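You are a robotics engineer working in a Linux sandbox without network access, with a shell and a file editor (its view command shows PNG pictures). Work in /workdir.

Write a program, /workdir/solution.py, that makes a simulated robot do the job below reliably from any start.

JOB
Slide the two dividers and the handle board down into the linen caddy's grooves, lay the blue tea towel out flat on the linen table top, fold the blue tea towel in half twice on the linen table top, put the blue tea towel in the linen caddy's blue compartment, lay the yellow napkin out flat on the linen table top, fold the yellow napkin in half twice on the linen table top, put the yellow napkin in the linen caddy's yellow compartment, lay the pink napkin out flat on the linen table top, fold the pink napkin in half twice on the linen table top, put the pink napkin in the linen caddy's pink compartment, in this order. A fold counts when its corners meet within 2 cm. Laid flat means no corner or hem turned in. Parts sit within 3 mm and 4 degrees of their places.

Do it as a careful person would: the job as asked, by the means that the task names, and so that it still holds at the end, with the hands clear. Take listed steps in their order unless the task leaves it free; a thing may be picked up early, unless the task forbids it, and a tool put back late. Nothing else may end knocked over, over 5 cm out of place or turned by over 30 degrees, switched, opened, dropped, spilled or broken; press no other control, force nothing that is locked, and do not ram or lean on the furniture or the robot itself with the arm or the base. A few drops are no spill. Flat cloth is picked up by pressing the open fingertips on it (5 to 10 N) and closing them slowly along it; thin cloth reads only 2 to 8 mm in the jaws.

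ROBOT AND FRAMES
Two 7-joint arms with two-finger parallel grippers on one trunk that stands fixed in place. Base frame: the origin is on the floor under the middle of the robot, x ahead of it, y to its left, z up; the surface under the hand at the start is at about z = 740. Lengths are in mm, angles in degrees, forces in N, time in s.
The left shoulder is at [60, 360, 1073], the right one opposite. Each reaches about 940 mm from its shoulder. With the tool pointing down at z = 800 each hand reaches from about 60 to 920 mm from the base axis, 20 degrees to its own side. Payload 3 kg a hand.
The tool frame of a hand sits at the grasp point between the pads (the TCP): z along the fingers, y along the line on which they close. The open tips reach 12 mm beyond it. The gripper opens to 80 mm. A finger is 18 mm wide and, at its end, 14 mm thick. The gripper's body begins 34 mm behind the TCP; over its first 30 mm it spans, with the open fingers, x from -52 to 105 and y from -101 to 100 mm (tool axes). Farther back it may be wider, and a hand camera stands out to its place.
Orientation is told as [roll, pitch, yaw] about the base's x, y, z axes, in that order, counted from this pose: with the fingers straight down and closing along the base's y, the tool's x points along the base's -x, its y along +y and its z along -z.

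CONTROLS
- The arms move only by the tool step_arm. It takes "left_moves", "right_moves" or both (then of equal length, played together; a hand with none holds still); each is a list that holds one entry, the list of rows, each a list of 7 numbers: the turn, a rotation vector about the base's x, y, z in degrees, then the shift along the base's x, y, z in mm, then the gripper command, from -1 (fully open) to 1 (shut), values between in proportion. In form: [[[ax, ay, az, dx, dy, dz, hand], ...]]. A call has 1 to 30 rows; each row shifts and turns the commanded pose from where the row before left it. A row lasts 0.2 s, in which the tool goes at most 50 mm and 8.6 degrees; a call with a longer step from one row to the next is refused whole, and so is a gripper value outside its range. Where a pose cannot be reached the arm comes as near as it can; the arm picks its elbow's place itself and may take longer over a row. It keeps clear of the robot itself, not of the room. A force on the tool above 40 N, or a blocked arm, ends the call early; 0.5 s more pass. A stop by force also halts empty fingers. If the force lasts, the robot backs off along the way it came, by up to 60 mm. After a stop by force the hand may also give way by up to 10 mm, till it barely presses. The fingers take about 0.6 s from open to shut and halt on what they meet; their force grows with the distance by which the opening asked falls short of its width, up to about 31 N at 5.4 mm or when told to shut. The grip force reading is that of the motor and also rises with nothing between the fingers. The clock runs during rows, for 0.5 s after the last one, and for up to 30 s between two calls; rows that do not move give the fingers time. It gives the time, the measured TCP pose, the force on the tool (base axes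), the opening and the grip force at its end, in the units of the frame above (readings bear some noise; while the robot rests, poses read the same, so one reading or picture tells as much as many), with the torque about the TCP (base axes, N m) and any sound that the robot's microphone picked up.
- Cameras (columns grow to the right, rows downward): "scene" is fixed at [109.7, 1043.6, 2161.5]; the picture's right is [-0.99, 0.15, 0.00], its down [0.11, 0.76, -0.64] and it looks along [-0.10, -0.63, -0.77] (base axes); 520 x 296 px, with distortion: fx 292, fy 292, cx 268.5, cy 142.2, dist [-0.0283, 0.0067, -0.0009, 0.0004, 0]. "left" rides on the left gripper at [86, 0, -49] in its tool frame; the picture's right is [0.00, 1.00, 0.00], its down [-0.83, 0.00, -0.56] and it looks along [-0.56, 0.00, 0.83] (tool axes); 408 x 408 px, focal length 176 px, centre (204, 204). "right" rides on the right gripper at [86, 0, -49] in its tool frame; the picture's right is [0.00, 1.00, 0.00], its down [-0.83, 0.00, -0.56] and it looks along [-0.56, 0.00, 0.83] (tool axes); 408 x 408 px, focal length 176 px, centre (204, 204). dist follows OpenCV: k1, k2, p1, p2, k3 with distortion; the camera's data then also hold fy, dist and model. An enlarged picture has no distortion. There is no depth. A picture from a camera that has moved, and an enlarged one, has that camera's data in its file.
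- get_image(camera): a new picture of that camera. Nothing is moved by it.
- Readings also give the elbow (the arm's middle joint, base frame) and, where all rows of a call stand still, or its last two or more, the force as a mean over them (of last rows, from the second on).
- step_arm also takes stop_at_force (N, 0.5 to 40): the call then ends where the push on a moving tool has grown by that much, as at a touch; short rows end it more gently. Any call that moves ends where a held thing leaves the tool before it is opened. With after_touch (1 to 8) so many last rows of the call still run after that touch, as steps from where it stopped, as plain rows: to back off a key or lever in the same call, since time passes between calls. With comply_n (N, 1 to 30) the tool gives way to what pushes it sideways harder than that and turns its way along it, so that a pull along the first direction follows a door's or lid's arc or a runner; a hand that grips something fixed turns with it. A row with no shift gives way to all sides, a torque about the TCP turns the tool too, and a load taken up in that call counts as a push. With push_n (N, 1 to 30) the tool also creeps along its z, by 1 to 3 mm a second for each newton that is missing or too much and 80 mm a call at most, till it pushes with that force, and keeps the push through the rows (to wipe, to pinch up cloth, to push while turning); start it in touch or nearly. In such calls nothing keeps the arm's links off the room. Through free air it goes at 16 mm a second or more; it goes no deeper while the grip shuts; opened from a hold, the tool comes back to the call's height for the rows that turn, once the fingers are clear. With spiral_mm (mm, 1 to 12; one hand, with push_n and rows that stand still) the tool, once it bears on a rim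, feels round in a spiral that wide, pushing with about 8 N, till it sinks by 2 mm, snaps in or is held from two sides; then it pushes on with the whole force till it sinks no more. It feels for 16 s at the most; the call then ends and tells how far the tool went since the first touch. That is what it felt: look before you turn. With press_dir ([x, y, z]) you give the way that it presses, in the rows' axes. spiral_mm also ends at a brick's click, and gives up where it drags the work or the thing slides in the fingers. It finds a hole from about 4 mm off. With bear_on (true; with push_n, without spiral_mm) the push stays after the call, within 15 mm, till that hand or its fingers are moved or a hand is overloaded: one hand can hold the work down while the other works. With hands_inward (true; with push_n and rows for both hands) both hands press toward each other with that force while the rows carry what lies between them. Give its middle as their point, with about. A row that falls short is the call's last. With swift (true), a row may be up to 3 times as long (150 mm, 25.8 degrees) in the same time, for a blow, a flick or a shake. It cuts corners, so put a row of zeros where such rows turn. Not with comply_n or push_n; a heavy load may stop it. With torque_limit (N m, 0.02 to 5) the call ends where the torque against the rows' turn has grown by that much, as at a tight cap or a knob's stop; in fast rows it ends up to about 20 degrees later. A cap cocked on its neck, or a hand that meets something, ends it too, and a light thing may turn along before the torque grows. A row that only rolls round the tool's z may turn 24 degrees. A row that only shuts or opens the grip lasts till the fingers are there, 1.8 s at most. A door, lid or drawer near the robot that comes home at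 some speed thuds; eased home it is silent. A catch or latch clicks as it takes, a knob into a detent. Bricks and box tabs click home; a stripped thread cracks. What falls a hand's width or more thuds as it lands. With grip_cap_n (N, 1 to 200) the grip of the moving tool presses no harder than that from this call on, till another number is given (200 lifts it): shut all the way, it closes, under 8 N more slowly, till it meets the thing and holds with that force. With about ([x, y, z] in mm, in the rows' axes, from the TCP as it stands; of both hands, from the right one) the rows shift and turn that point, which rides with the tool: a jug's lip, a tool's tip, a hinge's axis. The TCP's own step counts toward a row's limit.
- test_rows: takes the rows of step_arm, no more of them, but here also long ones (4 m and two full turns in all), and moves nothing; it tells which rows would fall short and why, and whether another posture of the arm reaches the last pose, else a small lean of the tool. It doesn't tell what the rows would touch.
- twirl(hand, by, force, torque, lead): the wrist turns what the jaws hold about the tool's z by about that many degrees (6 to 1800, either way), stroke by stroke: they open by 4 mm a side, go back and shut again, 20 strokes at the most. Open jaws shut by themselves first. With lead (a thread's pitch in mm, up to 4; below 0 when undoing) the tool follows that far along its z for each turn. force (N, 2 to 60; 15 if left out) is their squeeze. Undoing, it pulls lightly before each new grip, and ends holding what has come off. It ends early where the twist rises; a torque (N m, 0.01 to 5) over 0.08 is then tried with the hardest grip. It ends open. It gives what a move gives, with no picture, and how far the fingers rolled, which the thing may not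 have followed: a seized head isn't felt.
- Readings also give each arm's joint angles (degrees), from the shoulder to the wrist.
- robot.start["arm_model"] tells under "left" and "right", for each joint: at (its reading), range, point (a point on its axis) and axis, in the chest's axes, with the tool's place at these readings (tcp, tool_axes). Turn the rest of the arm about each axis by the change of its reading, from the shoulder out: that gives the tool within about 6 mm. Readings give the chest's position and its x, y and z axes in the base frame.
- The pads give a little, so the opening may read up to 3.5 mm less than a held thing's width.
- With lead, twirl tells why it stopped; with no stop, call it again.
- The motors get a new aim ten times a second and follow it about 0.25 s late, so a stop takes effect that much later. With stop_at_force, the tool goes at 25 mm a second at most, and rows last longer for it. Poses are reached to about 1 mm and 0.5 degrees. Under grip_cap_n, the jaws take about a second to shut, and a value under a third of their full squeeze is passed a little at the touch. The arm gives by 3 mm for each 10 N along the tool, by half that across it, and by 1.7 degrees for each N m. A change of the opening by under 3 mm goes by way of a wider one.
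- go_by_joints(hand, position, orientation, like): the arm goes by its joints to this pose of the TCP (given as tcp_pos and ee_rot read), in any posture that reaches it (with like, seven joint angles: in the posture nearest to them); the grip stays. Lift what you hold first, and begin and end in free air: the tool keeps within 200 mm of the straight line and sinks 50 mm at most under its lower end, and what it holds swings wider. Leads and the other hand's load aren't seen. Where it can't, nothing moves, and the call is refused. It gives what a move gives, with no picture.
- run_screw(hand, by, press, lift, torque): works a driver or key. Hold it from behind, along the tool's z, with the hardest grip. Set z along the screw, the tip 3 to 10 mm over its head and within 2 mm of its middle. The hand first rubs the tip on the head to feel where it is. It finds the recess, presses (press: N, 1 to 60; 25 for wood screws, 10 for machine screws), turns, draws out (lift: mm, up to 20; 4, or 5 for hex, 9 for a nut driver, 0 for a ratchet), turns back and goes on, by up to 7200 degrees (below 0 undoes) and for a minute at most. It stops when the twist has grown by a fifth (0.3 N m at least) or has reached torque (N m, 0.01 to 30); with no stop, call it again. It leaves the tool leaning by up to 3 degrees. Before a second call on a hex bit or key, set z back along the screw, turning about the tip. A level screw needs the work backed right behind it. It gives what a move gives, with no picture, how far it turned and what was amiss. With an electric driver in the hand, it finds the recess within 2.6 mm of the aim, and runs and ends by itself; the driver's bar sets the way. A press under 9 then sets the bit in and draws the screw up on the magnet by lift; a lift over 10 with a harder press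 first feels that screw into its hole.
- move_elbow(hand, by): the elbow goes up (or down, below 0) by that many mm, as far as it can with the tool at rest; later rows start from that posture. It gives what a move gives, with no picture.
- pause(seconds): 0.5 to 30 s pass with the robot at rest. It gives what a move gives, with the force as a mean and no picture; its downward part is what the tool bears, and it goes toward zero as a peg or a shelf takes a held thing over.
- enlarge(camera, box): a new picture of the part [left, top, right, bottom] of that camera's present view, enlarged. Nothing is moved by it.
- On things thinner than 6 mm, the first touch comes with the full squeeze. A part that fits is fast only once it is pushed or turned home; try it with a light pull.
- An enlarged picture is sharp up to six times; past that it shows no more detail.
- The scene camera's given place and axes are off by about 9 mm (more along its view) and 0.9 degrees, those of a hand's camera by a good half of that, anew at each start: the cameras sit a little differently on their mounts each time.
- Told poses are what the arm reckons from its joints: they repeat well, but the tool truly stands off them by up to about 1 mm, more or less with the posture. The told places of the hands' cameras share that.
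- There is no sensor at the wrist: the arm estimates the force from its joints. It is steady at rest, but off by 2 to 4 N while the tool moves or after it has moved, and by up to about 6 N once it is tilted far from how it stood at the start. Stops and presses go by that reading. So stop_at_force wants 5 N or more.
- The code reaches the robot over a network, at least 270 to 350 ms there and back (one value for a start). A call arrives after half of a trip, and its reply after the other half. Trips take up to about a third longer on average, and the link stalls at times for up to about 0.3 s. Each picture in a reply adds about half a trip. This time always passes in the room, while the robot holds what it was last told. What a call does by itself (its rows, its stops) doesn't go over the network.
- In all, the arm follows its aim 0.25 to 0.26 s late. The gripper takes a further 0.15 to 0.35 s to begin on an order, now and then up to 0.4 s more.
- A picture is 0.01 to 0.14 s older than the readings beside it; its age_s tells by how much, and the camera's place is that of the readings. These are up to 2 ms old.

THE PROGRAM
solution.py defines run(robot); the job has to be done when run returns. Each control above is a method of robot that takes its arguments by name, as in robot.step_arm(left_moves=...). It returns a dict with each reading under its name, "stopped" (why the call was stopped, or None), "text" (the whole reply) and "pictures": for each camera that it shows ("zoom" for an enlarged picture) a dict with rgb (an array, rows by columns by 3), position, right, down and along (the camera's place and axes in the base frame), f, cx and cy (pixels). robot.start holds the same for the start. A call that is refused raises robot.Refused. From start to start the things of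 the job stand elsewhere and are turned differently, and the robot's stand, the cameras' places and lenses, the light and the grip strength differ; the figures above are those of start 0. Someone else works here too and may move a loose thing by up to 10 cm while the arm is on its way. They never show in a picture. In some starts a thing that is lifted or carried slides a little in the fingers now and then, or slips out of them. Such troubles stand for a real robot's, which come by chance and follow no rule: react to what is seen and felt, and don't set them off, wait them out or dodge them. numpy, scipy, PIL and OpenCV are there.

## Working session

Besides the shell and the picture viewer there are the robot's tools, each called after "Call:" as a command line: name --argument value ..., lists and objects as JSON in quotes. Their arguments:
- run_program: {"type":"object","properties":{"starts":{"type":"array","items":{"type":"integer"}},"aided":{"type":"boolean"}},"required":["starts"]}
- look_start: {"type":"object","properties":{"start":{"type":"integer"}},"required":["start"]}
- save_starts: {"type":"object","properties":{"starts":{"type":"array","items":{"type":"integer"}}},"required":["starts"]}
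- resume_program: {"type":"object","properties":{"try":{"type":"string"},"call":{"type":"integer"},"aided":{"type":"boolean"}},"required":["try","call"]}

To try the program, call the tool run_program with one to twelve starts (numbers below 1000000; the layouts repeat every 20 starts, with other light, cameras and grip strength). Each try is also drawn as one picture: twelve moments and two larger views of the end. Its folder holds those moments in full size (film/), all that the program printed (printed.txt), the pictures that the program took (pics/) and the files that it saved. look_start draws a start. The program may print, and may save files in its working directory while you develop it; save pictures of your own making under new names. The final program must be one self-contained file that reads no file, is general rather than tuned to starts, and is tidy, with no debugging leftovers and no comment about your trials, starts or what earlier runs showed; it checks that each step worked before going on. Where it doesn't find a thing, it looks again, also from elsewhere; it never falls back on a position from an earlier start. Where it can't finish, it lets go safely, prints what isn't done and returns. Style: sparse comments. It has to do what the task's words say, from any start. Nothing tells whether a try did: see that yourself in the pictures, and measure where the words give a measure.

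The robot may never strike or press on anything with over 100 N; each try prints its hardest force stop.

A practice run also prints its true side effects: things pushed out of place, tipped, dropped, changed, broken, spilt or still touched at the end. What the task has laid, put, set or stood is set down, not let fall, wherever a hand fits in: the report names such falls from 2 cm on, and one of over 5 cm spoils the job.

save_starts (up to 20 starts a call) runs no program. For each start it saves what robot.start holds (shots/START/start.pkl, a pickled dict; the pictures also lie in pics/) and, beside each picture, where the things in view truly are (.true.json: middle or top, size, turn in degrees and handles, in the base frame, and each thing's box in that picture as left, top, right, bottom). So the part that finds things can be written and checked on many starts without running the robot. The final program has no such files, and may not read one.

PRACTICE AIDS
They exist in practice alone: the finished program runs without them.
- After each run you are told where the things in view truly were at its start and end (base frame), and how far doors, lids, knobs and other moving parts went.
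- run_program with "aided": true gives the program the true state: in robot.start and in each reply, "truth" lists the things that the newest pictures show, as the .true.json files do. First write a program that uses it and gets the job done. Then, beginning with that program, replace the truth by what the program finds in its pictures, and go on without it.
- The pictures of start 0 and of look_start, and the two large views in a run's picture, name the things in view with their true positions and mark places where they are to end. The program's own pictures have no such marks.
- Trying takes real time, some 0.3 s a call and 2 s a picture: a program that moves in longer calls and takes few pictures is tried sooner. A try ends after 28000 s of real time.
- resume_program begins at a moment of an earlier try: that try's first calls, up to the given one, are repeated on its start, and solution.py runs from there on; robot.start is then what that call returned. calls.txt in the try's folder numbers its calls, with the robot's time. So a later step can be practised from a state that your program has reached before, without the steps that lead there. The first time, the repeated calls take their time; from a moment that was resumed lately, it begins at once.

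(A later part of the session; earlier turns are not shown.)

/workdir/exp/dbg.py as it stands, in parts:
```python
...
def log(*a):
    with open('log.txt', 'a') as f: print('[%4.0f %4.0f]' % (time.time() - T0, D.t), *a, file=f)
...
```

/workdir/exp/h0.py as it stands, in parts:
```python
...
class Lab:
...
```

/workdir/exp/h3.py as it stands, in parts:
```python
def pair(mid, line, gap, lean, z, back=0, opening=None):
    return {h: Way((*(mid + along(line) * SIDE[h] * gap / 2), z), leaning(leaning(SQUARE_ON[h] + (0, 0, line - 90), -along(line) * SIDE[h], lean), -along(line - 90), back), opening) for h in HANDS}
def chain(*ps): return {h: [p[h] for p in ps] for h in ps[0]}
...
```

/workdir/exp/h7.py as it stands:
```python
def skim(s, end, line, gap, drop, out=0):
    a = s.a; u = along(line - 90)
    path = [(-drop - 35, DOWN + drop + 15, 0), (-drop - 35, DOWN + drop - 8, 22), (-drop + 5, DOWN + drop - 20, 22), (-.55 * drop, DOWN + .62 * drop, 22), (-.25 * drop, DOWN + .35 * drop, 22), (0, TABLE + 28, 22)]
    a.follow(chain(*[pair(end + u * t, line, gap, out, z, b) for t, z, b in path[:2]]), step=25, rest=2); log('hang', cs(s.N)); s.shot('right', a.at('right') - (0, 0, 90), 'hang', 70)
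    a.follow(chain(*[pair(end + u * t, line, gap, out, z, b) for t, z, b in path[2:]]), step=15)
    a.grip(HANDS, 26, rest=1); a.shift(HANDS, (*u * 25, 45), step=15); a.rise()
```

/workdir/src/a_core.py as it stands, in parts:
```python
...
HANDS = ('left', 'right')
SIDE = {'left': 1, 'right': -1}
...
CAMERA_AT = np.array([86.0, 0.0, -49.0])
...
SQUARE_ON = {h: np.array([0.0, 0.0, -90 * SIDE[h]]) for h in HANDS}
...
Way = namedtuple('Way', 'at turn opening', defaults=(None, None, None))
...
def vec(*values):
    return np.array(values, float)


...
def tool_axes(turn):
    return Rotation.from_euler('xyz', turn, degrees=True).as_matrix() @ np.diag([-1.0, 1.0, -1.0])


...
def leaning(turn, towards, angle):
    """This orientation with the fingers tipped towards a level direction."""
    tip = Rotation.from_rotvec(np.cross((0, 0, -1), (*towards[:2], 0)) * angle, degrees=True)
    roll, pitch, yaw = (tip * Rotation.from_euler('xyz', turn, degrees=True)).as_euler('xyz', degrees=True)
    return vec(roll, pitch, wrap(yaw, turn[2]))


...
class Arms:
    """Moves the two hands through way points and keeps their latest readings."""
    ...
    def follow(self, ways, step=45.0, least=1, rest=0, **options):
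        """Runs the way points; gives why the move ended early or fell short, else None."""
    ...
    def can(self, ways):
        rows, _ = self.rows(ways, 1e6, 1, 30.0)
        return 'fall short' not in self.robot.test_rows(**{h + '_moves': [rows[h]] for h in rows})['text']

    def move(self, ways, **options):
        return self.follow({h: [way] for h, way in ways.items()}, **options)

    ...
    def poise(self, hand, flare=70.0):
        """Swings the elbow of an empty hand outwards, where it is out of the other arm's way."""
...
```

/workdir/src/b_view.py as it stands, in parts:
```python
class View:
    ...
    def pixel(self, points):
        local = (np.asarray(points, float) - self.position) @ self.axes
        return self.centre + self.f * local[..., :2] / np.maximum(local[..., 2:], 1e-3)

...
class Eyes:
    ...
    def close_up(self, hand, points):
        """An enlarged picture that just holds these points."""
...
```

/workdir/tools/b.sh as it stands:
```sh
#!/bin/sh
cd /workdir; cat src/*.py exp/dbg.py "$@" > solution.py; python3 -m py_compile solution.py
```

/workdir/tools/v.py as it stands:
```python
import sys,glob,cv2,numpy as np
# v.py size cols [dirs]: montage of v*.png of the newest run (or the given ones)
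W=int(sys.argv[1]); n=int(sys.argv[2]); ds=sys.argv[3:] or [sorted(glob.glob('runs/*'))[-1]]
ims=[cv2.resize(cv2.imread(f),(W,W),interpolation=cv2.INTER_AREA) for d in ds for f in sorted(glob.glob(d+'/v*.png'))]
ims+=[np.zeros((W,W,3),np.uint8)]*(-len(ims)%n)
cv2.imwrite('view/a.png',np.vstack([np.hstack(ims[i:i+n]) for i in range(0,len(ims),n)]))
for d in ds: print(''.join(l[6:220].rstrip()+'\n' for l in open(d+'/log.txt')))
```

```bash
cd /workdir; cut -c13- $(ls -d runs/* | tail -1)/log.txt | sed 's/, /,/g'
```

```text
229 90 35 4.7s [364,-367] [([68,-14,-50,140,-2,53,-107],[108,412,1392]),([83,-26,-30,156,-22,38,20],[93,-441,1388])] 
   10 9 left hand would fall short: row 7,8 (row 7: meet the robot's body; short by 41.0 mm and 12.0 degrees; another posture of the arm reaches the last pose)
   15 9 left hand would fall short: row 7,8 (row 7: meet the robot's body; short by 41.0 mm and 12.0 degrees; another posture of the arm reaches the last pose)
329 -160 35 4.8s [202,-561] [([5,27,34,97,-5,60,-89],[261,293,1321]),([31,-37,-22,165,-10,42,-31],[-37,-454,1370])] 
   10 9 left hand would fall short: row 3,9 (row 3: meet the other arm; short by 13.0 mm and 0.0 degrees; another posture of the arm reaches the last pose)
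   15 9 left hand would fall short: row 2 (row 2: meet the other arm; short by 12.0 mm and 0.0 degrees; another posture of the arm reaches the last pose)
429 -60 145 7.2s [314,-266] [([115,-10,-80,134,-12,38,-8],[153,367,1385]),([-15,27,34,96,-6,64,-108],[270,-370,1323])] 
   10 9 left hand would fall short: row 2 (row 2: meet the other arm; short by 23.0 mm and 0.0 degrees; another posture of the arm reaches the last pose)
   15 9 left hand would fall short: row 2,3 (row 2: meet the other arm; short by 5.0 mm and 0.0 degrees; another posture of the arm reaches the last pose)
379 60 35 9.4s [491,-300] [([-23,20,42,108,-4,59,-108],[234,375,1349]),([94,-15,-57,142,-17,37,-1],[133,-395,1388])] 
   10 9 every row is in reach
   15 9 left hand would fall short: row 9 (row 9: meet the other arm; short by 4.0 mm and 0.0 degrees; another posture of the arm reaches the last pose)
```

```bash
cd /workdir; cat > exp/h9.py <<'E'
def J(a): return [(np.array(a.now[h + '_joint angles']).astype(int).tolist(), int(a.now[h + '_elbow'][1])) for h in HANDS]
def run(robot):
    s = Lab(robot, 'pink napkin', 674, -11); a = s.a
    for F, y, l in ((329, -160, 35), (429, -60, 145), (379, 60, 35), (379, 60, 145)):
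      for flare in (0, 130):
        mid = vec(F + 160, y)
        a.move({h: Way((mid[0], y + SIDE[h] * 220, 1050), SQUARE_ON[h]) for h in HANDS})
        a.move(pair(mid, 90 + (l - 90) * .7, 300, 10, 1000, 0, 76))
        for h in HANDS: a.poise(h, flare)
        def path(lean, gap): return chain(pair(mid, l, 160, lean, 930), pair(mid, l, gap, lean, 900), pair(mid, l, gap, lean, 870))
        def fine(p):
            rows, _ = a.rows(p, 45, 1); return int('fall short' not in s.robot.test_rows(**{h + '_moves': [rows[h]] for h in rows})['text'])
        log(F, y, l, flare, J(a), [[(int(a.can(path(lean, gap))), fine(path(lean, gap))) for gap in (65, 80)] for lean in (10, 15)])
        log('   ', a.follow(path(10, 80)), J(a))
        a.move(pair(mid, l, 260, 10, 950))
E
tools/b.sh exp/h0.py exp/h3.py exp/h7.py exp/h9.py
```

```text
(no output)
```

Call:
run_program --starts '[8]' --aided true

```text
start 8: the program ran to its end; ended at 135 s after 107 calls; force stops 0; side effects: none; picture: runs/033_start8/film.png
truly, at the start (base frame, mm): caddy handle board middle [787.0, -100.0, 780.0], turned -89.0 degrees; white divider middle [711.0, -101.0, 765.0], turned -89.0 degrees; white divider middle [749.0, -100.0, 765.0], turned -89.0 degrees; blue tea towel middle [550.0, 7.0, 756.0], its own corners [[515.0, 61.0, 741.0], [432.0, -31.0, 741.0], [628.0, -35.0, 741.0], [572.0, 133.0, 741.0]], 41% lying open; linen table top top [674.0, -11.0, 740.0], turned -90.0 degrees; linen caddy's blue compartment top [626.0, -395.0, 748.0], turned -90.0 degrees; yellow napkin middle [453.0, 332.0, 758.0], its own corners [[382.0, 415.0, 743.0], [359.0, 297.0, 741.0], [455.0, 259.0, 744.0], [570.0, 369.0, 745.0]], 34% lying open; linen caddy's yellow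 compartment top [460.0, -395.0, 748.0], turned -90.0 degrees; pink napkin middle [717.0, 392.0, 757.0], its own corners [[744.0, 501.0, 749.0], [724.0, 430.0, 741.0], [716.0, 244.0, 741.0], [649.0, 431.0, 741.0]], 36% lying open; linen caddy's pink compartment top [792.0, -395.0, 748.0], turned -90.0 degrees; linen caddy middle [626.0, -395.0, 779.0], turned -90.0 degrees; caddy leaflet middle [923.0, 51.0, 873.0], turned -90.0 degrees; slotted holder middle [749.0, -100.0, 748.0], turned -89.0 degrees
truly, at the end (base frame, mm): caddy handle board middle [787.0, -100.0, 780.0], turned -89.0 degrees; white divider middle [711.0, -101.0, 765.0], turned -89.0 degrees; white divider middle [749.0, -100.0, 765.0], turned -89.0 degrees; blue tea towel middle [550.0, 7.0, 756.0], its own corners [[515.0, 61.0, 741.0], [432.0, -31.0, 741.0], [628.0, -35.0, 741.0], [572.0, 133.0, 741.0]], 41% lying open; linen table top top [674.0, -11.0, 740.0], turned -90.0 degrees; linen caddy's blue compartment top [626.0, -395.0, 748.0], turned -90.0 degrees; yellow napkin middle [453.0, 332.0, 758.0], its own corners [[382.0, 415.0, 743.0], [359.0, 297.0, 741.0], [455.0, 259.0, 744.0], [570.0, 369.0, 745.0]], 34% lying open; linen caddy's yellow compartment top [460.0, -395.0, 748.0], turned -90.0 degrees; pink napkin middle [717.0, 392.0, 757.0], its own corners [[744.0, 501.0, 749.0], [724.0, 430.0, 741.0], [716.0, 244.0, 741.0], [649.0, 431.0, 741.0]], 36% lying open; linen caddy's pink compartment top [792.0, -395.0, 748.0], turned -90.0 degrees; slotted holder middle [749.0, -100.0, 748.0], turned -89.0 degrees; caddy leaflet middle [923.0, 51.0, 873.0], turned -90.0 degrees; linen caddy middle [626.0, -395.0, 779.0], turned -90.0 degrees
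```

```bash
cd /workdir; cut -c13- $(ls -d runs/* | tail -1)/log.txt | sed 's/, /,/g'
```

```text
329 -160 35 0 [([19,24,18,97,3,60,-93],269),([14,-35,-3,165,6,42,-44],-394)] [[(1,1),(1,1)],[(1,1),(1,1)]]
    None [([26,39,21,94,-3,50,-98],216),([15,2,9,156,8,10,-18],-321)]
329 -160 35 130 [([-11,37,57,96,-23,63,-78],335),([43,-41,-36,164,-24,45,-21],-506)] [[(1,1),(1,1)],[(1,1),(1,1)]]
    None [([3,51,50,93,-33,55,-82],278),([63,2,-36,156,15,11,-23],-312)]
429 -60 145 0 [([-26,-3,60,134,9,37,-24],306),([19,23,-5,96,12,65,-120],-302)] [[(0,0),(0,0)],[(0,0),(0,0)]]
REACH left  (row 4: the arm would meet the other arm; short by 16.0 mm and 0.0 degrees) [529.2,-19.0,924.0]
    out of reach [([-6,24,46,121,-31,35,25],322),([-23,43,55,101,-30,60,-103],-399)]
429 -60 145 130 [([120,-22,-85,133,-30,41,4],416),([-32,37,57,95,-23,67,-98],-422)] [[(0,0),(1,1)],[(1,1),(1,1)]]
    None [([163,-47,-120,112,-61,44,41],366),([-25,49,57,103,-37,57,-98],-413)]
379 60 35 0 [([21,15,-6,109,12,60,-119],310),([35,-8,2,142,4,36,-17],-337)] [[(1,1),(1,1)],[(1,1),(1,1)]]
    None [([-29,44,59,114,-36,52,-95],421),([38,22,3,125,-6,22,12],-236)]
379 60 35 130 [([-42,32,66,107,-22,63,-97],437),([106,-22,-69,141,-30,40,8],-427)] [[(1,1),(1,1)],[(1,1),(1,1)]]
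    None [([-28,42,57,114,-34,51,-97],414),([163,-41,-121,120,-59,39,45],-360)]
379 60 145 0 [([23,-19,0,153,7,37,-33],370),([29,22,-4,98,12,61,-109],-270)] [[(1,1),(0,0)],[(0,0),(1,1)]]
REACH left  (row 4: the arm would meet the other arm; short by 7.0 mm and 0.0 degrees) [485.6,97.3,919.8]
    out of reach [([23,2,8,143,0,23,-3],311),([10,33,27,99,-6,54,-106],-282)]
379 60 145 130 [([74,-30,-52,152,-29,41,-5],486),([-22,36,58,97,-22,64,-87],-379)] [[(1,1),(1,1)],[(1,1),(1,1)]]
    None [([79,19,-43,138,37,20,-30],213),([-8,48,51,99,-32,55,-90],-335)]
```

```bash
cd /workdir
cat > exp/h9.py <<'E'
def run(robot):
    s = Lab(robot, 'pink napkin', 674, -11); a = s.a
    a.move({'right': Way((520, -120, 1150), vec(0, 0, 90)), 'left': Way((450, 250, 1070), SQUARE_ON['left'])})
    for k, (cam, t) in enumerate((((520, 190, 1100), vec(0, 0, 90)), ((520, 190, 1100), vec(0, 0, 0)), ((520, 190, 1100), vec(0, 0, 180)))):
        a.move({'right': Way(None, t)})
        turn = leaning(SQUARE_ON['left'], (0, -1), 50)
        a.move({'left': Way(np.array(cam, float) - tool_axes(turn) @ CAMERA_AT, turn, 80)})
        at = a.at('right'); ax = tool_axes(a.turn('right'))
        v = s.e.close_up('left', [at + d for d in ((130, 0, 150), (-130, 0, -30))]); im = v.rgb[..., ::-1].copy()
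        for box in (((-52, 105), (-101, 101), (-34, -64)),):
            P = np.array([(x, y, z) for x in box[0] for y in box[1] for z in box[2]]); q = v.pixel(at + P @ ax.T).astype(int)
            for i in range(8):
                for j in (1, 2, 4):
                    if not i & j: cv2.line(im, tuple(q[i].tolist()), tuple(q[i | j].tolist()), (0, 0, 255), 1)
        cv2.imwrite('v%03d.png' % k, im)
    log('done')
E
tools/b.sh exp/h0.py exp/h9.py
```

```text
(no output)
```

Call:
run_program --starts '[8]' --aided true

```text
start 8: the program ran to its end; ended at 20 s after 10 calls; force stops 0; side effects: none; picture: runs/034_start8/film.png
truly, at the start (base frame, mm): caddy handle board middle [787.0, -100.0, 780.0], turned -89.0 degrees; white divider middle [711.0, -101.0, 765.0], turned -89.0 degrees; white divider middle [749.0, -100.0, 765.0], turned -89.0 degrees; blue tea towel middle [550.0, 7.0, 756.0], its own corners [[515.0, 61.0, 741.0], [432.0, -31.0, 741.0], [628.0, -35.0, 741.0], [572.0, 133.0, 741.0]], 41% lying open; linen table top top [674.0, -11.0, 740.0], turned -90.0 degrees; linen caddy's blue compartment top [626.0, -395.0, 748.0], turned -90.0 degrees; yellow napkin middle [453.0, 332.0, 758.0], its own corners [[382.0, 415.0, 743.0], [359.0, 297.0, 741.0], [455.0, 259.0, 744.0], [570.0, 369.0, 745.0]], 34% lying open; linen caddy's yellow compartment top [460.0, -395.0, 748.0], turned -90.0 degrees; pink napkin middle [717.0, 392.0, 757.0], its own corners [[744.0, 501.0, 749.0], [724.0, 430.0, 741.0], [716.0, 244.0, 741.0], [649.0, 431.0, 741.0]], 36% lying open; linen caddy's pink compartment top [792.0, -395.0, 748.0], turned -90.0 degrees; linen caddy middle [626.0, -395.0, 779.0], turned -90.0 degrees;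 caddy leaflet middle [923.0, 51.0, 873.0], turned -90.0 degrees; slotted holder middle [749.0, -100.0, 748.0], turned -89.0 degrees
truly, at the end (base frame, mm): caddy handle board middle [787.0, -100.0, 780.0], turned -89.0 degrees; white divider middle [711.0, -101.0, 765.0], turned -89.0 degrees; white divider middle [749.0, -100.0, 765.0], turned -89.0 degrees; blue tea towel middle [550.0, 7.0, 756.0], its own corners [[515.0, 61.0, 741.0], [432.0, -31.0, 741.0], [628.0, -35.0, 741.0], [572.0, 133.0, 741.0]], 41% lying open; linen table top top [674.0, -11.0, 740.0], turned -90.0 degrees; linen caddy's blue compartment top [626.0, -395.0, 748.0], turned -90.0 degrees; yellow napkin middle [453.0, 332.0, 758.0], its own corners [[382.0, 415.0, 743.0], [359.0, 297.0, 741.0], [455.0, 259.0, 744.0], [570.0, 369.0, 745.0]], 34% lying open; linen caddy's yellow compartment top [460.0, -395.0, 748.0], turned -90.0 degrees; pink napkin middle [717.0, 392.0, 757.0], its own corners [[744.0, 501.0, 749.0], [724.0, 430.0, 741.0], [716.0, 244.0, 741.0], [649.0, 431.0, 741.0]], 36% lying open; linen caddy's pink compartment top [792.0, -395.0, 748.0], turned -90.0 degrees
```

```bash
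cd /workdir; python3 tools/v.py 408 3
```

```text
  19] done
```

View /workdir/view/a.png

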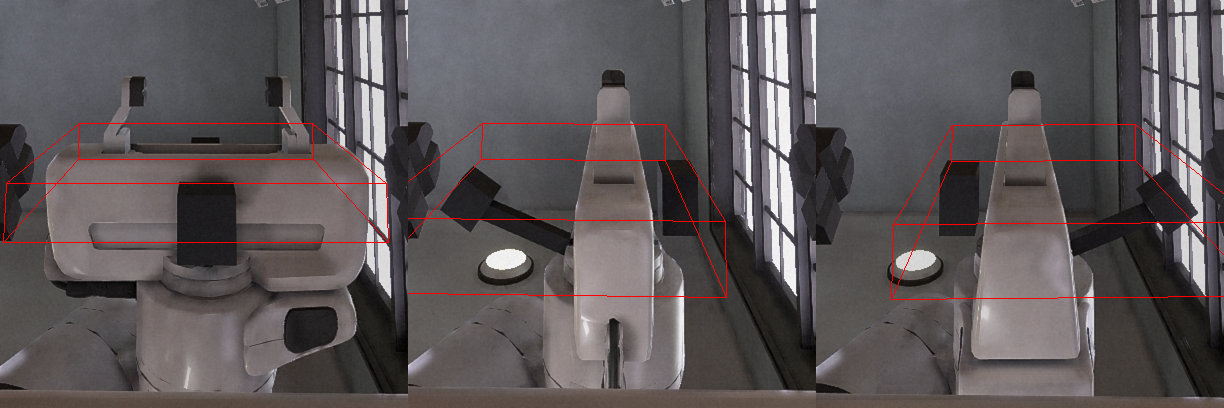

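```bash
cd /workdir
cat > exp/h9.py <<'E'
def run(robot):
    s = Lab(robot, 'pink napkin', 674, -11); a = s.a
    for y in (-150, -50, 50, 130):
      for x in (440, 530):
        mid = vec(x, y); out = []
        for flare in (30, 110):
            a.move(pair(mid, 60, 400, 5, 1020, 0, 76)); a.move(pair(mid, 30, 280, 15, 980, 0, 76))
            for h in HANDS: a.poise(h, flare)
            def fine(l, lean, gap):
                p = chain(pair(mid, l, 160, lean, 850), pair(mid, l, gap, lean, 790), pair(mid, l, gap, lean, 755), pair(mid, l, gap, lean, 880), pair(mid, 90, gap, 15, 880))
                rows, _ = a.rows(p, 45, 1); return int('fall short' not in s.robot.test_rows(**{h + '_moves': [rows[h]] for h in rows})['text'])
            out.append(' '.join(''.join(str(fine(l, lean, 84)) for lean in (14, 18, 22)) for l in (-8, 3, 15, 30)))
        log(x, y, out)
E
tools/b.sh exp/h0.py exp/h3.py exp/h9.py
```

```text
(no output)
```

Call:
run_program --starts '[8]' --aided true

```text
start 8: the program ran to its end; ended at 190 s after 248 calls; force stops 0; side effects: none; picture: runs/035_start8/film.png
truly, at the start (base frame, mm): caddy handle board middle [787.0, -100.0, 780.0], turned -89.0 degrees; white divider middle [711.0, -101.0, 765.0], turned -89.0 degrees; white divider middle [749.0, -100.0, 765.0], turned -89.0 degrees; blue tea towel middle [550.0, 7.0, 756.0], its own corners [[515.0, 61.0, 741.0], [432.0, -31.0, 741.0], [628.0, -35.0, 741.0], [572.0, 133.0, 741.0]], 41% lying open; linen table top top [674.0, -11.0, 740.0], turned -90.0 degrees; linen caddy's blue compartment top [626.0, -395.0, 748.0], turned -90.0 degrees; yellow napkin middle [453.0, 332.0, 758.0], its own corners [[382.0, 415.0, 743.0], [359.0, 297.0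, 741.0], [455.0, 259.0, 744.0], [570.0, 369.0, 745.0]], 34% lying open; linen caddy's yellow compartment top [460.0, -395.0, 748.0], turned -90.0 degrees; pink napkin middle [717.0, 392.0, 757.0], its own corners [[744.0, 501.0, 749.0], [724.0, 430.0, 741.0], [716.0, 244.0, 741.0], [649.0, 431.0, 741.0]], 36% lying open; linen caddy's pink compartment top [792.0, -395.0, 748.0], turned -90.0 degrees; linen caddy middle [626.0, -395.0, 779.0], turned -90.0 degrees; caddy leaflet middle [923.0, 51.0, 873.0], turned -90.0 degrees; slotted holder middle [749.0, -100.0, 748.0], turned -89.0 degrees
truly, at the end (base frame, mm): caddy handle board middle [787.0, -100.0, 780.0], turned -89.0 degrees; white divider middle [711.0, -101.0, 765.0], turned -89.0 degrees; white divider middle [749.0, -100.0, 765.0], turned -89.0 degrees; blue tea towel middle [550.0, 7.0, 756.0], its own corners [[515.0, 61.0, 741.0], [432.0, -31.0, 741.0], [628.0, -35.0, 741.0], [572.0, 133.0, 741.0]], 41% lying open; linen table top top [674.0, -11.0, 740.0], turned -90.0 degrees; linen caddy's blue compartment top [626.0, -395.0, 748.0], turned -90.0 degrees; yellow napkin middle [453.0, 332.0, 758.0], its own corners [[382.0, 415.0, 743.0], [359.0, 297.0, 741.0], [455.0, 259.0, 744.0], [570.0, 369.0, 745.0]], 34% lying open; linen caddy's yellow compartment top [460.0, -395.0, 748.0], turned -90.0 degrees; pink napkin middle [717.0, 392.0, 757.0], its own corners [[744.0, 501.0, 749.0], [724.0, 430.0, 741.0], [716.0, 244.0, 741.0], [649.0, 431.0, 741.0]], 36% lying open; linen caddy's pink compartment top [792.0, -395.0, 748.0], turned -90.0 degrees; caddy leaflet middle [923.0, 51.0, 873.0], turned -90.0 degrees; slotted holder middle [749.0, -100.0, 748.0], turned -89.0 degrees
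```

```bash
cd /workdir; cut -c13-150 $(ls -d runs/* | tail -1)/log.txt | sed 's/, /,/g'
```

```text
440 -150 ['000 000 100 001','100 000 100 001']
530 -150 ['000 111 111 100','000 111 111 111']
440 -50 ['111 111 111 111','111 111 111 111']
530 -50 ['111 111 111 111','011 111 111 111']
440 50 ['111 111 111 111','111 111 111 111']
530 50 ['011 111 111 111','111 111 111 111']
440 130 ['011 111 111 111','011 101 111 111']
530 130 ['111 011 111 111','111 011 111 111']
```

```bash
cd /workdir
sed -n 330,449p src/c2_boards.py; cat exp/g2.py
```

```text
        arms.move({hand: Way((*arms.at(hand)[:2], max(arms.at(hand)[2], CARRY + 20 + height)))}, step=12)
        stops = [self.hold_at(hand, self.bench(), foot, height, 0, offset) for foot in (CARRY + 20, TABLE + 45, TABLE - 20)]
        arms.follow({hand: stops[:2]}, step=25)
        if self.holds(hand):
            arms.move({hand: stops[2]}, step=5, stop_at_force=8)
        return arms.at(hand)[2] - TABLE

    def let_go(self, hand, opening=30):
        self.arms.grip([hand], opening, rest=1)
        self.arms.shift([hand], -50 * tool_axes(self.arms.turn(hand))[:, 2], step=15)

    def rescue_grips(self, board, pose):
        """Grips on a fallen board, best first: hand, way point, opening, offset along the board and its up direction."""
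        along_it, through, up = board_axes(pose)
        if board.height == 40 and up[2] < 0:
            up = -up
        grips = []
        for run in (55, -55, 75, -75, 35, -35, 95, -95, 0):
            top = board_top(board, run)
            flat = through * np.sign(through[2])
            for point, outward, opening in ((up * (top - 8), up, 34.0),
                                            (up * (top - WAIST) / 2 + flat * 8, flat, min(80, top + WAIST + 22))):
                for hand in HANDS if outward[2] > 0.55 else ():
                    for sense in (1, -1):
                        axes = np.array([sense * along_it, np.cross(-outward, sense * along_it), -outward]).T
                        turn = Rotation.from_matrix(axes * (-1, 1, -1)).as_euler('xyz', degrees=True)
                        turn[2] = wrap(turn[2], -80 * SIDE[hand])
                        way = Way(pose[:3] + along_it * run + point, turn, opening)
                        cost = (2 * (1 - outward[2]) + abs(abs(run) - 55) / 100 + 0.5 * (run * sense < 30)
                                + abs(turn[2] + 80 * SIDE[hand]) / 400 - SIDE[hand] * way.at[1] / 3000)
                        if abs(turn[2] + 80 * SIDE[hand]) < 115:
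                            grips.append((cost, hand, way, outward is up, run * sense, up))
        return [grip[1:] for grip in sorted(grips, key=lambda grip: grip[0])]

    def rescue(self, board, pose, skip):
        """Brings a board that lies, leans or stands out of reach to the free table, upright if it can."""
        arms, obstacles = self.arms, self.obstacles()
        for hand, way, edgewise, offset, up in self.rescue_grips(board, pose):
            back = Way(way.at - tool_axes(way.turn)[:, 2] * 45, way.turn, way.opening)
            high = Way((*back.at[:2], max(CLEAR + 30, back.at[2] + 20)), way.turn, way.opening)
            bench = self.hold_at(hand, self.bench(), CARRY, 30, 0, offset)
            if not touches(obstacles, way, way.opening, 3) and self.reaches(hand, [high, back, way, high, bench]):
                skip -= 1
                if skip < 0:
                    break
        else:
            return
        arms.follow({hand: [high, back]})
        arms.move({hand: Way(way.at + tool_axes(way.turn)[:, 2] * 2)}, step=6, stop_at_force=7)
        arms.shift([hand], (0, 0, 1))
        arms.grip([hand], SHUT)
        if not (self.holds(hand) if edgewise else self.holds(hand, 30, 76)):
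            return self.let_go(hand, way.opening)
        arms.shift([hand], (0, 0, 90), step=12)
        if not edgewise and offset >= 30:
            handed = self.hand_over(board, hand, offset, np.sign(tool_axes(way.turn)[:, 1] @ up))
            if handed:
                hand, offset, edgewise = OTHER[hand], handed, True
        if edgewise:
            self.stand_on_bench(hand, board_top(board, offset) + WAIST - 8, offset)
            return self.let_go(hand)
        stops = [self.hold_at(hand, self.bench(), z, TIP, 0, offset) for z in (CARRY + 30, TABLE + 30, TABLE - 5)]
        arms.follow({hand: stops[:2]}, step=25)
        arms.move({hand: stops[2]}, step=5, stop_at_force=7)
        self.let_go(hand, way.opening)

    def hand_over(self, board, giver, offset, upward):
        """Passes a board held flat to the other hand, which takes its top edge; gives that grip's offset, or None."""
        arms, taker, side = self.arms, OTHER[giver], SIDE[giver]
        taken = max(OFF_CENTRE, 110 - offset)
        up = vec(0, -side, 1) / np.sqrt(2)
        for upward in (upward, -upward)[:2 if board.height == 40 else 1]:
            yaws = (0, 180 * side) if upward == -side else (-180 * side, 0)
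            turns = [leaning(vec(0, 0, yaw), (0, toward), 45) for yaw, toward in zip(yaws, (-side, side))]
            (give_x, _, give_z), (take_x, _, take_z) = (tool_axes(turn).T for turn in turns)
            for x, y in ((150, 0), (190, 0), (150, 80), (150, -80), (110, 0), (230, 0)):
                middle = vec(self.table.front + x, max(y, self.table.right + 60), TABLE + 170)
                give = Way(middle + give_x * offset + up * (board_top(board, offset) - WAIST) / 2 - give_z * 8, turns[0])
                take = Way(middle + take_x * taken + up * (board_top(board, taken) - 8), turns[1], 40)
                ready = Way(take.at - take_z * 90, take.turn, 40)
                away = Way(give.at - give_z * 70)
                if arms.can({giver: [give, Way(), away], taker: [ready, take, Way()]}):
                    arms.rise(TABLE + 170)
                    arms.move({giver: give, taker: ready}, step=30)
                    if self.holds(giver, 30, 76) and not arms.move({taker: take}, step=8, stop_at_force=8):
                        arms.grip([taker], SHUT)
                    if not self.holds(taker):
                        arms.follow({taker: [Way(opening=40), ready]})
                        arms.move({taker: arms.make_room(taker, self.bench()[1])})
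                        return None
                    arms.follow({giver: [Way(opening=80), away]}, step=15)
                    arms.move({giver: arms.make_room(giver, self.bench()[1])})
                    return taken
        return None

    def fit(self, board):
        self.before = None
        fumbles = 0
        for _ in range(12):
            pose = self.find(board)
            choice = self.choose_hold(board, pose[[0, 1, 3]]) if stands(pose) and pose[1] > self.table.right + 60 else None
            if choice is None:
                self.rescue(board, pose, fumbles % 4)
                fumbles += 1
                continue
            hand, height, fumbles = choice[0], self.pick(board, pose, *choice), 0
            for _ in range(4):
                if height is None or not self.holds(hand):
                    break
                if self.slide_in(board, hand, height):
                    if self.press_home(board, hand):
                        return self.seated.append(board)
                    break
                if self.holds(hand):
                    height = self.stand_on_bench(hand, height)
                    self.arms.shift([hand], (0, 0, CARRY - TABLE), step=15)
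            if height is not None and self.holds(hand):
                self.stand_on_bench(hand, height)
                self.let_go(hand)
        raise Failed(f'the {board.name} would not go into its grooves')
def tb(board): return things('white divider' if board.height == 40 else 'caddy handle board')
def on_find(s, r, board):
    if D.t > 420: raise Failed('too long')
    pickle.dump(dict(mount=s.eyes.mount, wood=s.eyes.wood, caddy=s.table.caddy, front=s.table.front), open('cal.pkl', 'wb'))
    if r is None: return log('find', None, boards())
    t = min(tb(board), key=lambda t: norm(r[:3] - t['centre']), default=None)
    log('find', D.n, r, 'err', t and (r[:3] + board_axes(r)[2] * (board.height / 2 - 20) - t['centre'], t['yaw'], t['tilt']), 'wait', len(s.waiting))
hook(Fitter, 'find', on_find, tag('find')); hook(Fitter, 'choose_hold', lambda s, r, *a: log(r), tag('pre'))
hook(Fitter, 'in_hand', None, tag('held')); hook(Table, 'measure_caddy', lambda s, r, *a: log('caddy', r, s.caddy - D.c), tag('over'))
_fit = fit_outlines
def fit_outlines(*a):
    r = _fit(*a); D.agree = r[1]; return r
hook(Fitter, 'measure', lambda s, r, *a: log(D.tag, D.agree, r))
_slide = Fitter.slide_in
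def slide(s, b, h, z):
    if D.t > 420: raise Failed('too long')
    if b not in D.dropped and D.rng.random() < .1:
        D.dropped.append(b); k = D.rng.uniform(.1, 1); a = s.arms; to = s.hold_at(h, s.groove(b), CARRY, z)
        a.move({h: Way(a.at(h) + (to.at - a.at(h)) * k, a.turn(h) + (to.turn - a.turn(h)) * k + (D.rng.normal() * 0, D.rng.normal() * 5, D.rng.normal() * 4))}, step=25)
        a.move({h: Way(a.at(h) + unit(to.at - a.at(h) + 1e-3) * 30 * (k < .9), None, 20)}, least=4); log('DROP', round(k, 2)); return False
    D.dropped.append(b); r = _slide(s, b, h, z); log('IN' if r else 'NOT IN', round(s.arms.at(h)[2] - z - FLOOR, 1), s.arms.width(h)); return r
Fitter.slide_in = slide
hook(Fitter, 'stand_on_bench', lambda s, r, *a: log('bench', round(r, 1))); hook(Fitter, 'press_home', lambda s, r, *a: log('home', r))
hook(Fitter, 'hand_over', lambda s, r, *a: log('handover', a[1:], r)); hook(Fitter, 'let_go', None, lambda s, h, *a: log('let go', h, s.arms.width(h), s.arms.at(h)))
def run(robot):
    robot = Spy(robot); D.k = layout(robot); D.c = vec(*things("linen caddy's blue compartment")[0]['top'][:2], 0); D.tag = 'cal'; D.dropped = []; D.rng = np.random.default_rng(int(robot.start['pictures']['left']['rgb'].sum()))
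    a = Arms(robot); eyes = Eyes(robot, a)
    try:
        T = Table(a, eyes); log('layout', D.k, T.caddy - D.c, round(T.front - D.c[0] + 297, 1), D.agree)
        F = Fitter(a, eyes, T)
        for b in BOARDS: F.fit(b)
    except Failed as e: log('FAILED', e)
    D.tag = 'end'; eyes.go('right', (D.c[0] - 100, D.c[1], 1130), vec(0, 15, 90)); eyes.whole('right'); log('END', [(np.array(c) - D.c).astype(int).tolist() + [y, t] for c, y, t in boards()])
```

```bash
cd /workdir && wc -l src/* exp/* tools/*
```

```text
   220 src/a_core.py
   248 src/b_view.py
   166 src/c1_caddy.py
   449 src/c2_boards.py
   169 exp/base.py
    66 exp/dbg.py
    26 exp/e1.py
    18 exp/e10.py
    21 exp/e11.py
    31 exp/e2.py
    14 exp/e3.py
    44 exp/e4.py
    49 exp/e5.py
    15 exp/e6.py
    27 exp/e7.py
    38 exp/e8.py
    12 exp/e9.py
   116 exp/f1.py
    66 exp/f2.py
    25 exp/g1.py
    33 exp/g2.py
    45 exp/h0.py
     5 exp/h1.py
    13 exp/h2.py
    17 exp/h3.py
    17 exp/h4.py
    16 exp/h5.py
    13 exp/h6.py
     6 exp/h7.py
    15 exp/h8.py
    13 exp/h9.py
   281 exp/old_d.py
    10 exp/t1.py
     2 tools/b.sh
     5 tools/build.sh
     7 tools/first.py
    21 tools/list_starts.py
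    14 tools/mont.py
     9 tools/rows.py
     7 tools/v.py
  2369 total
```

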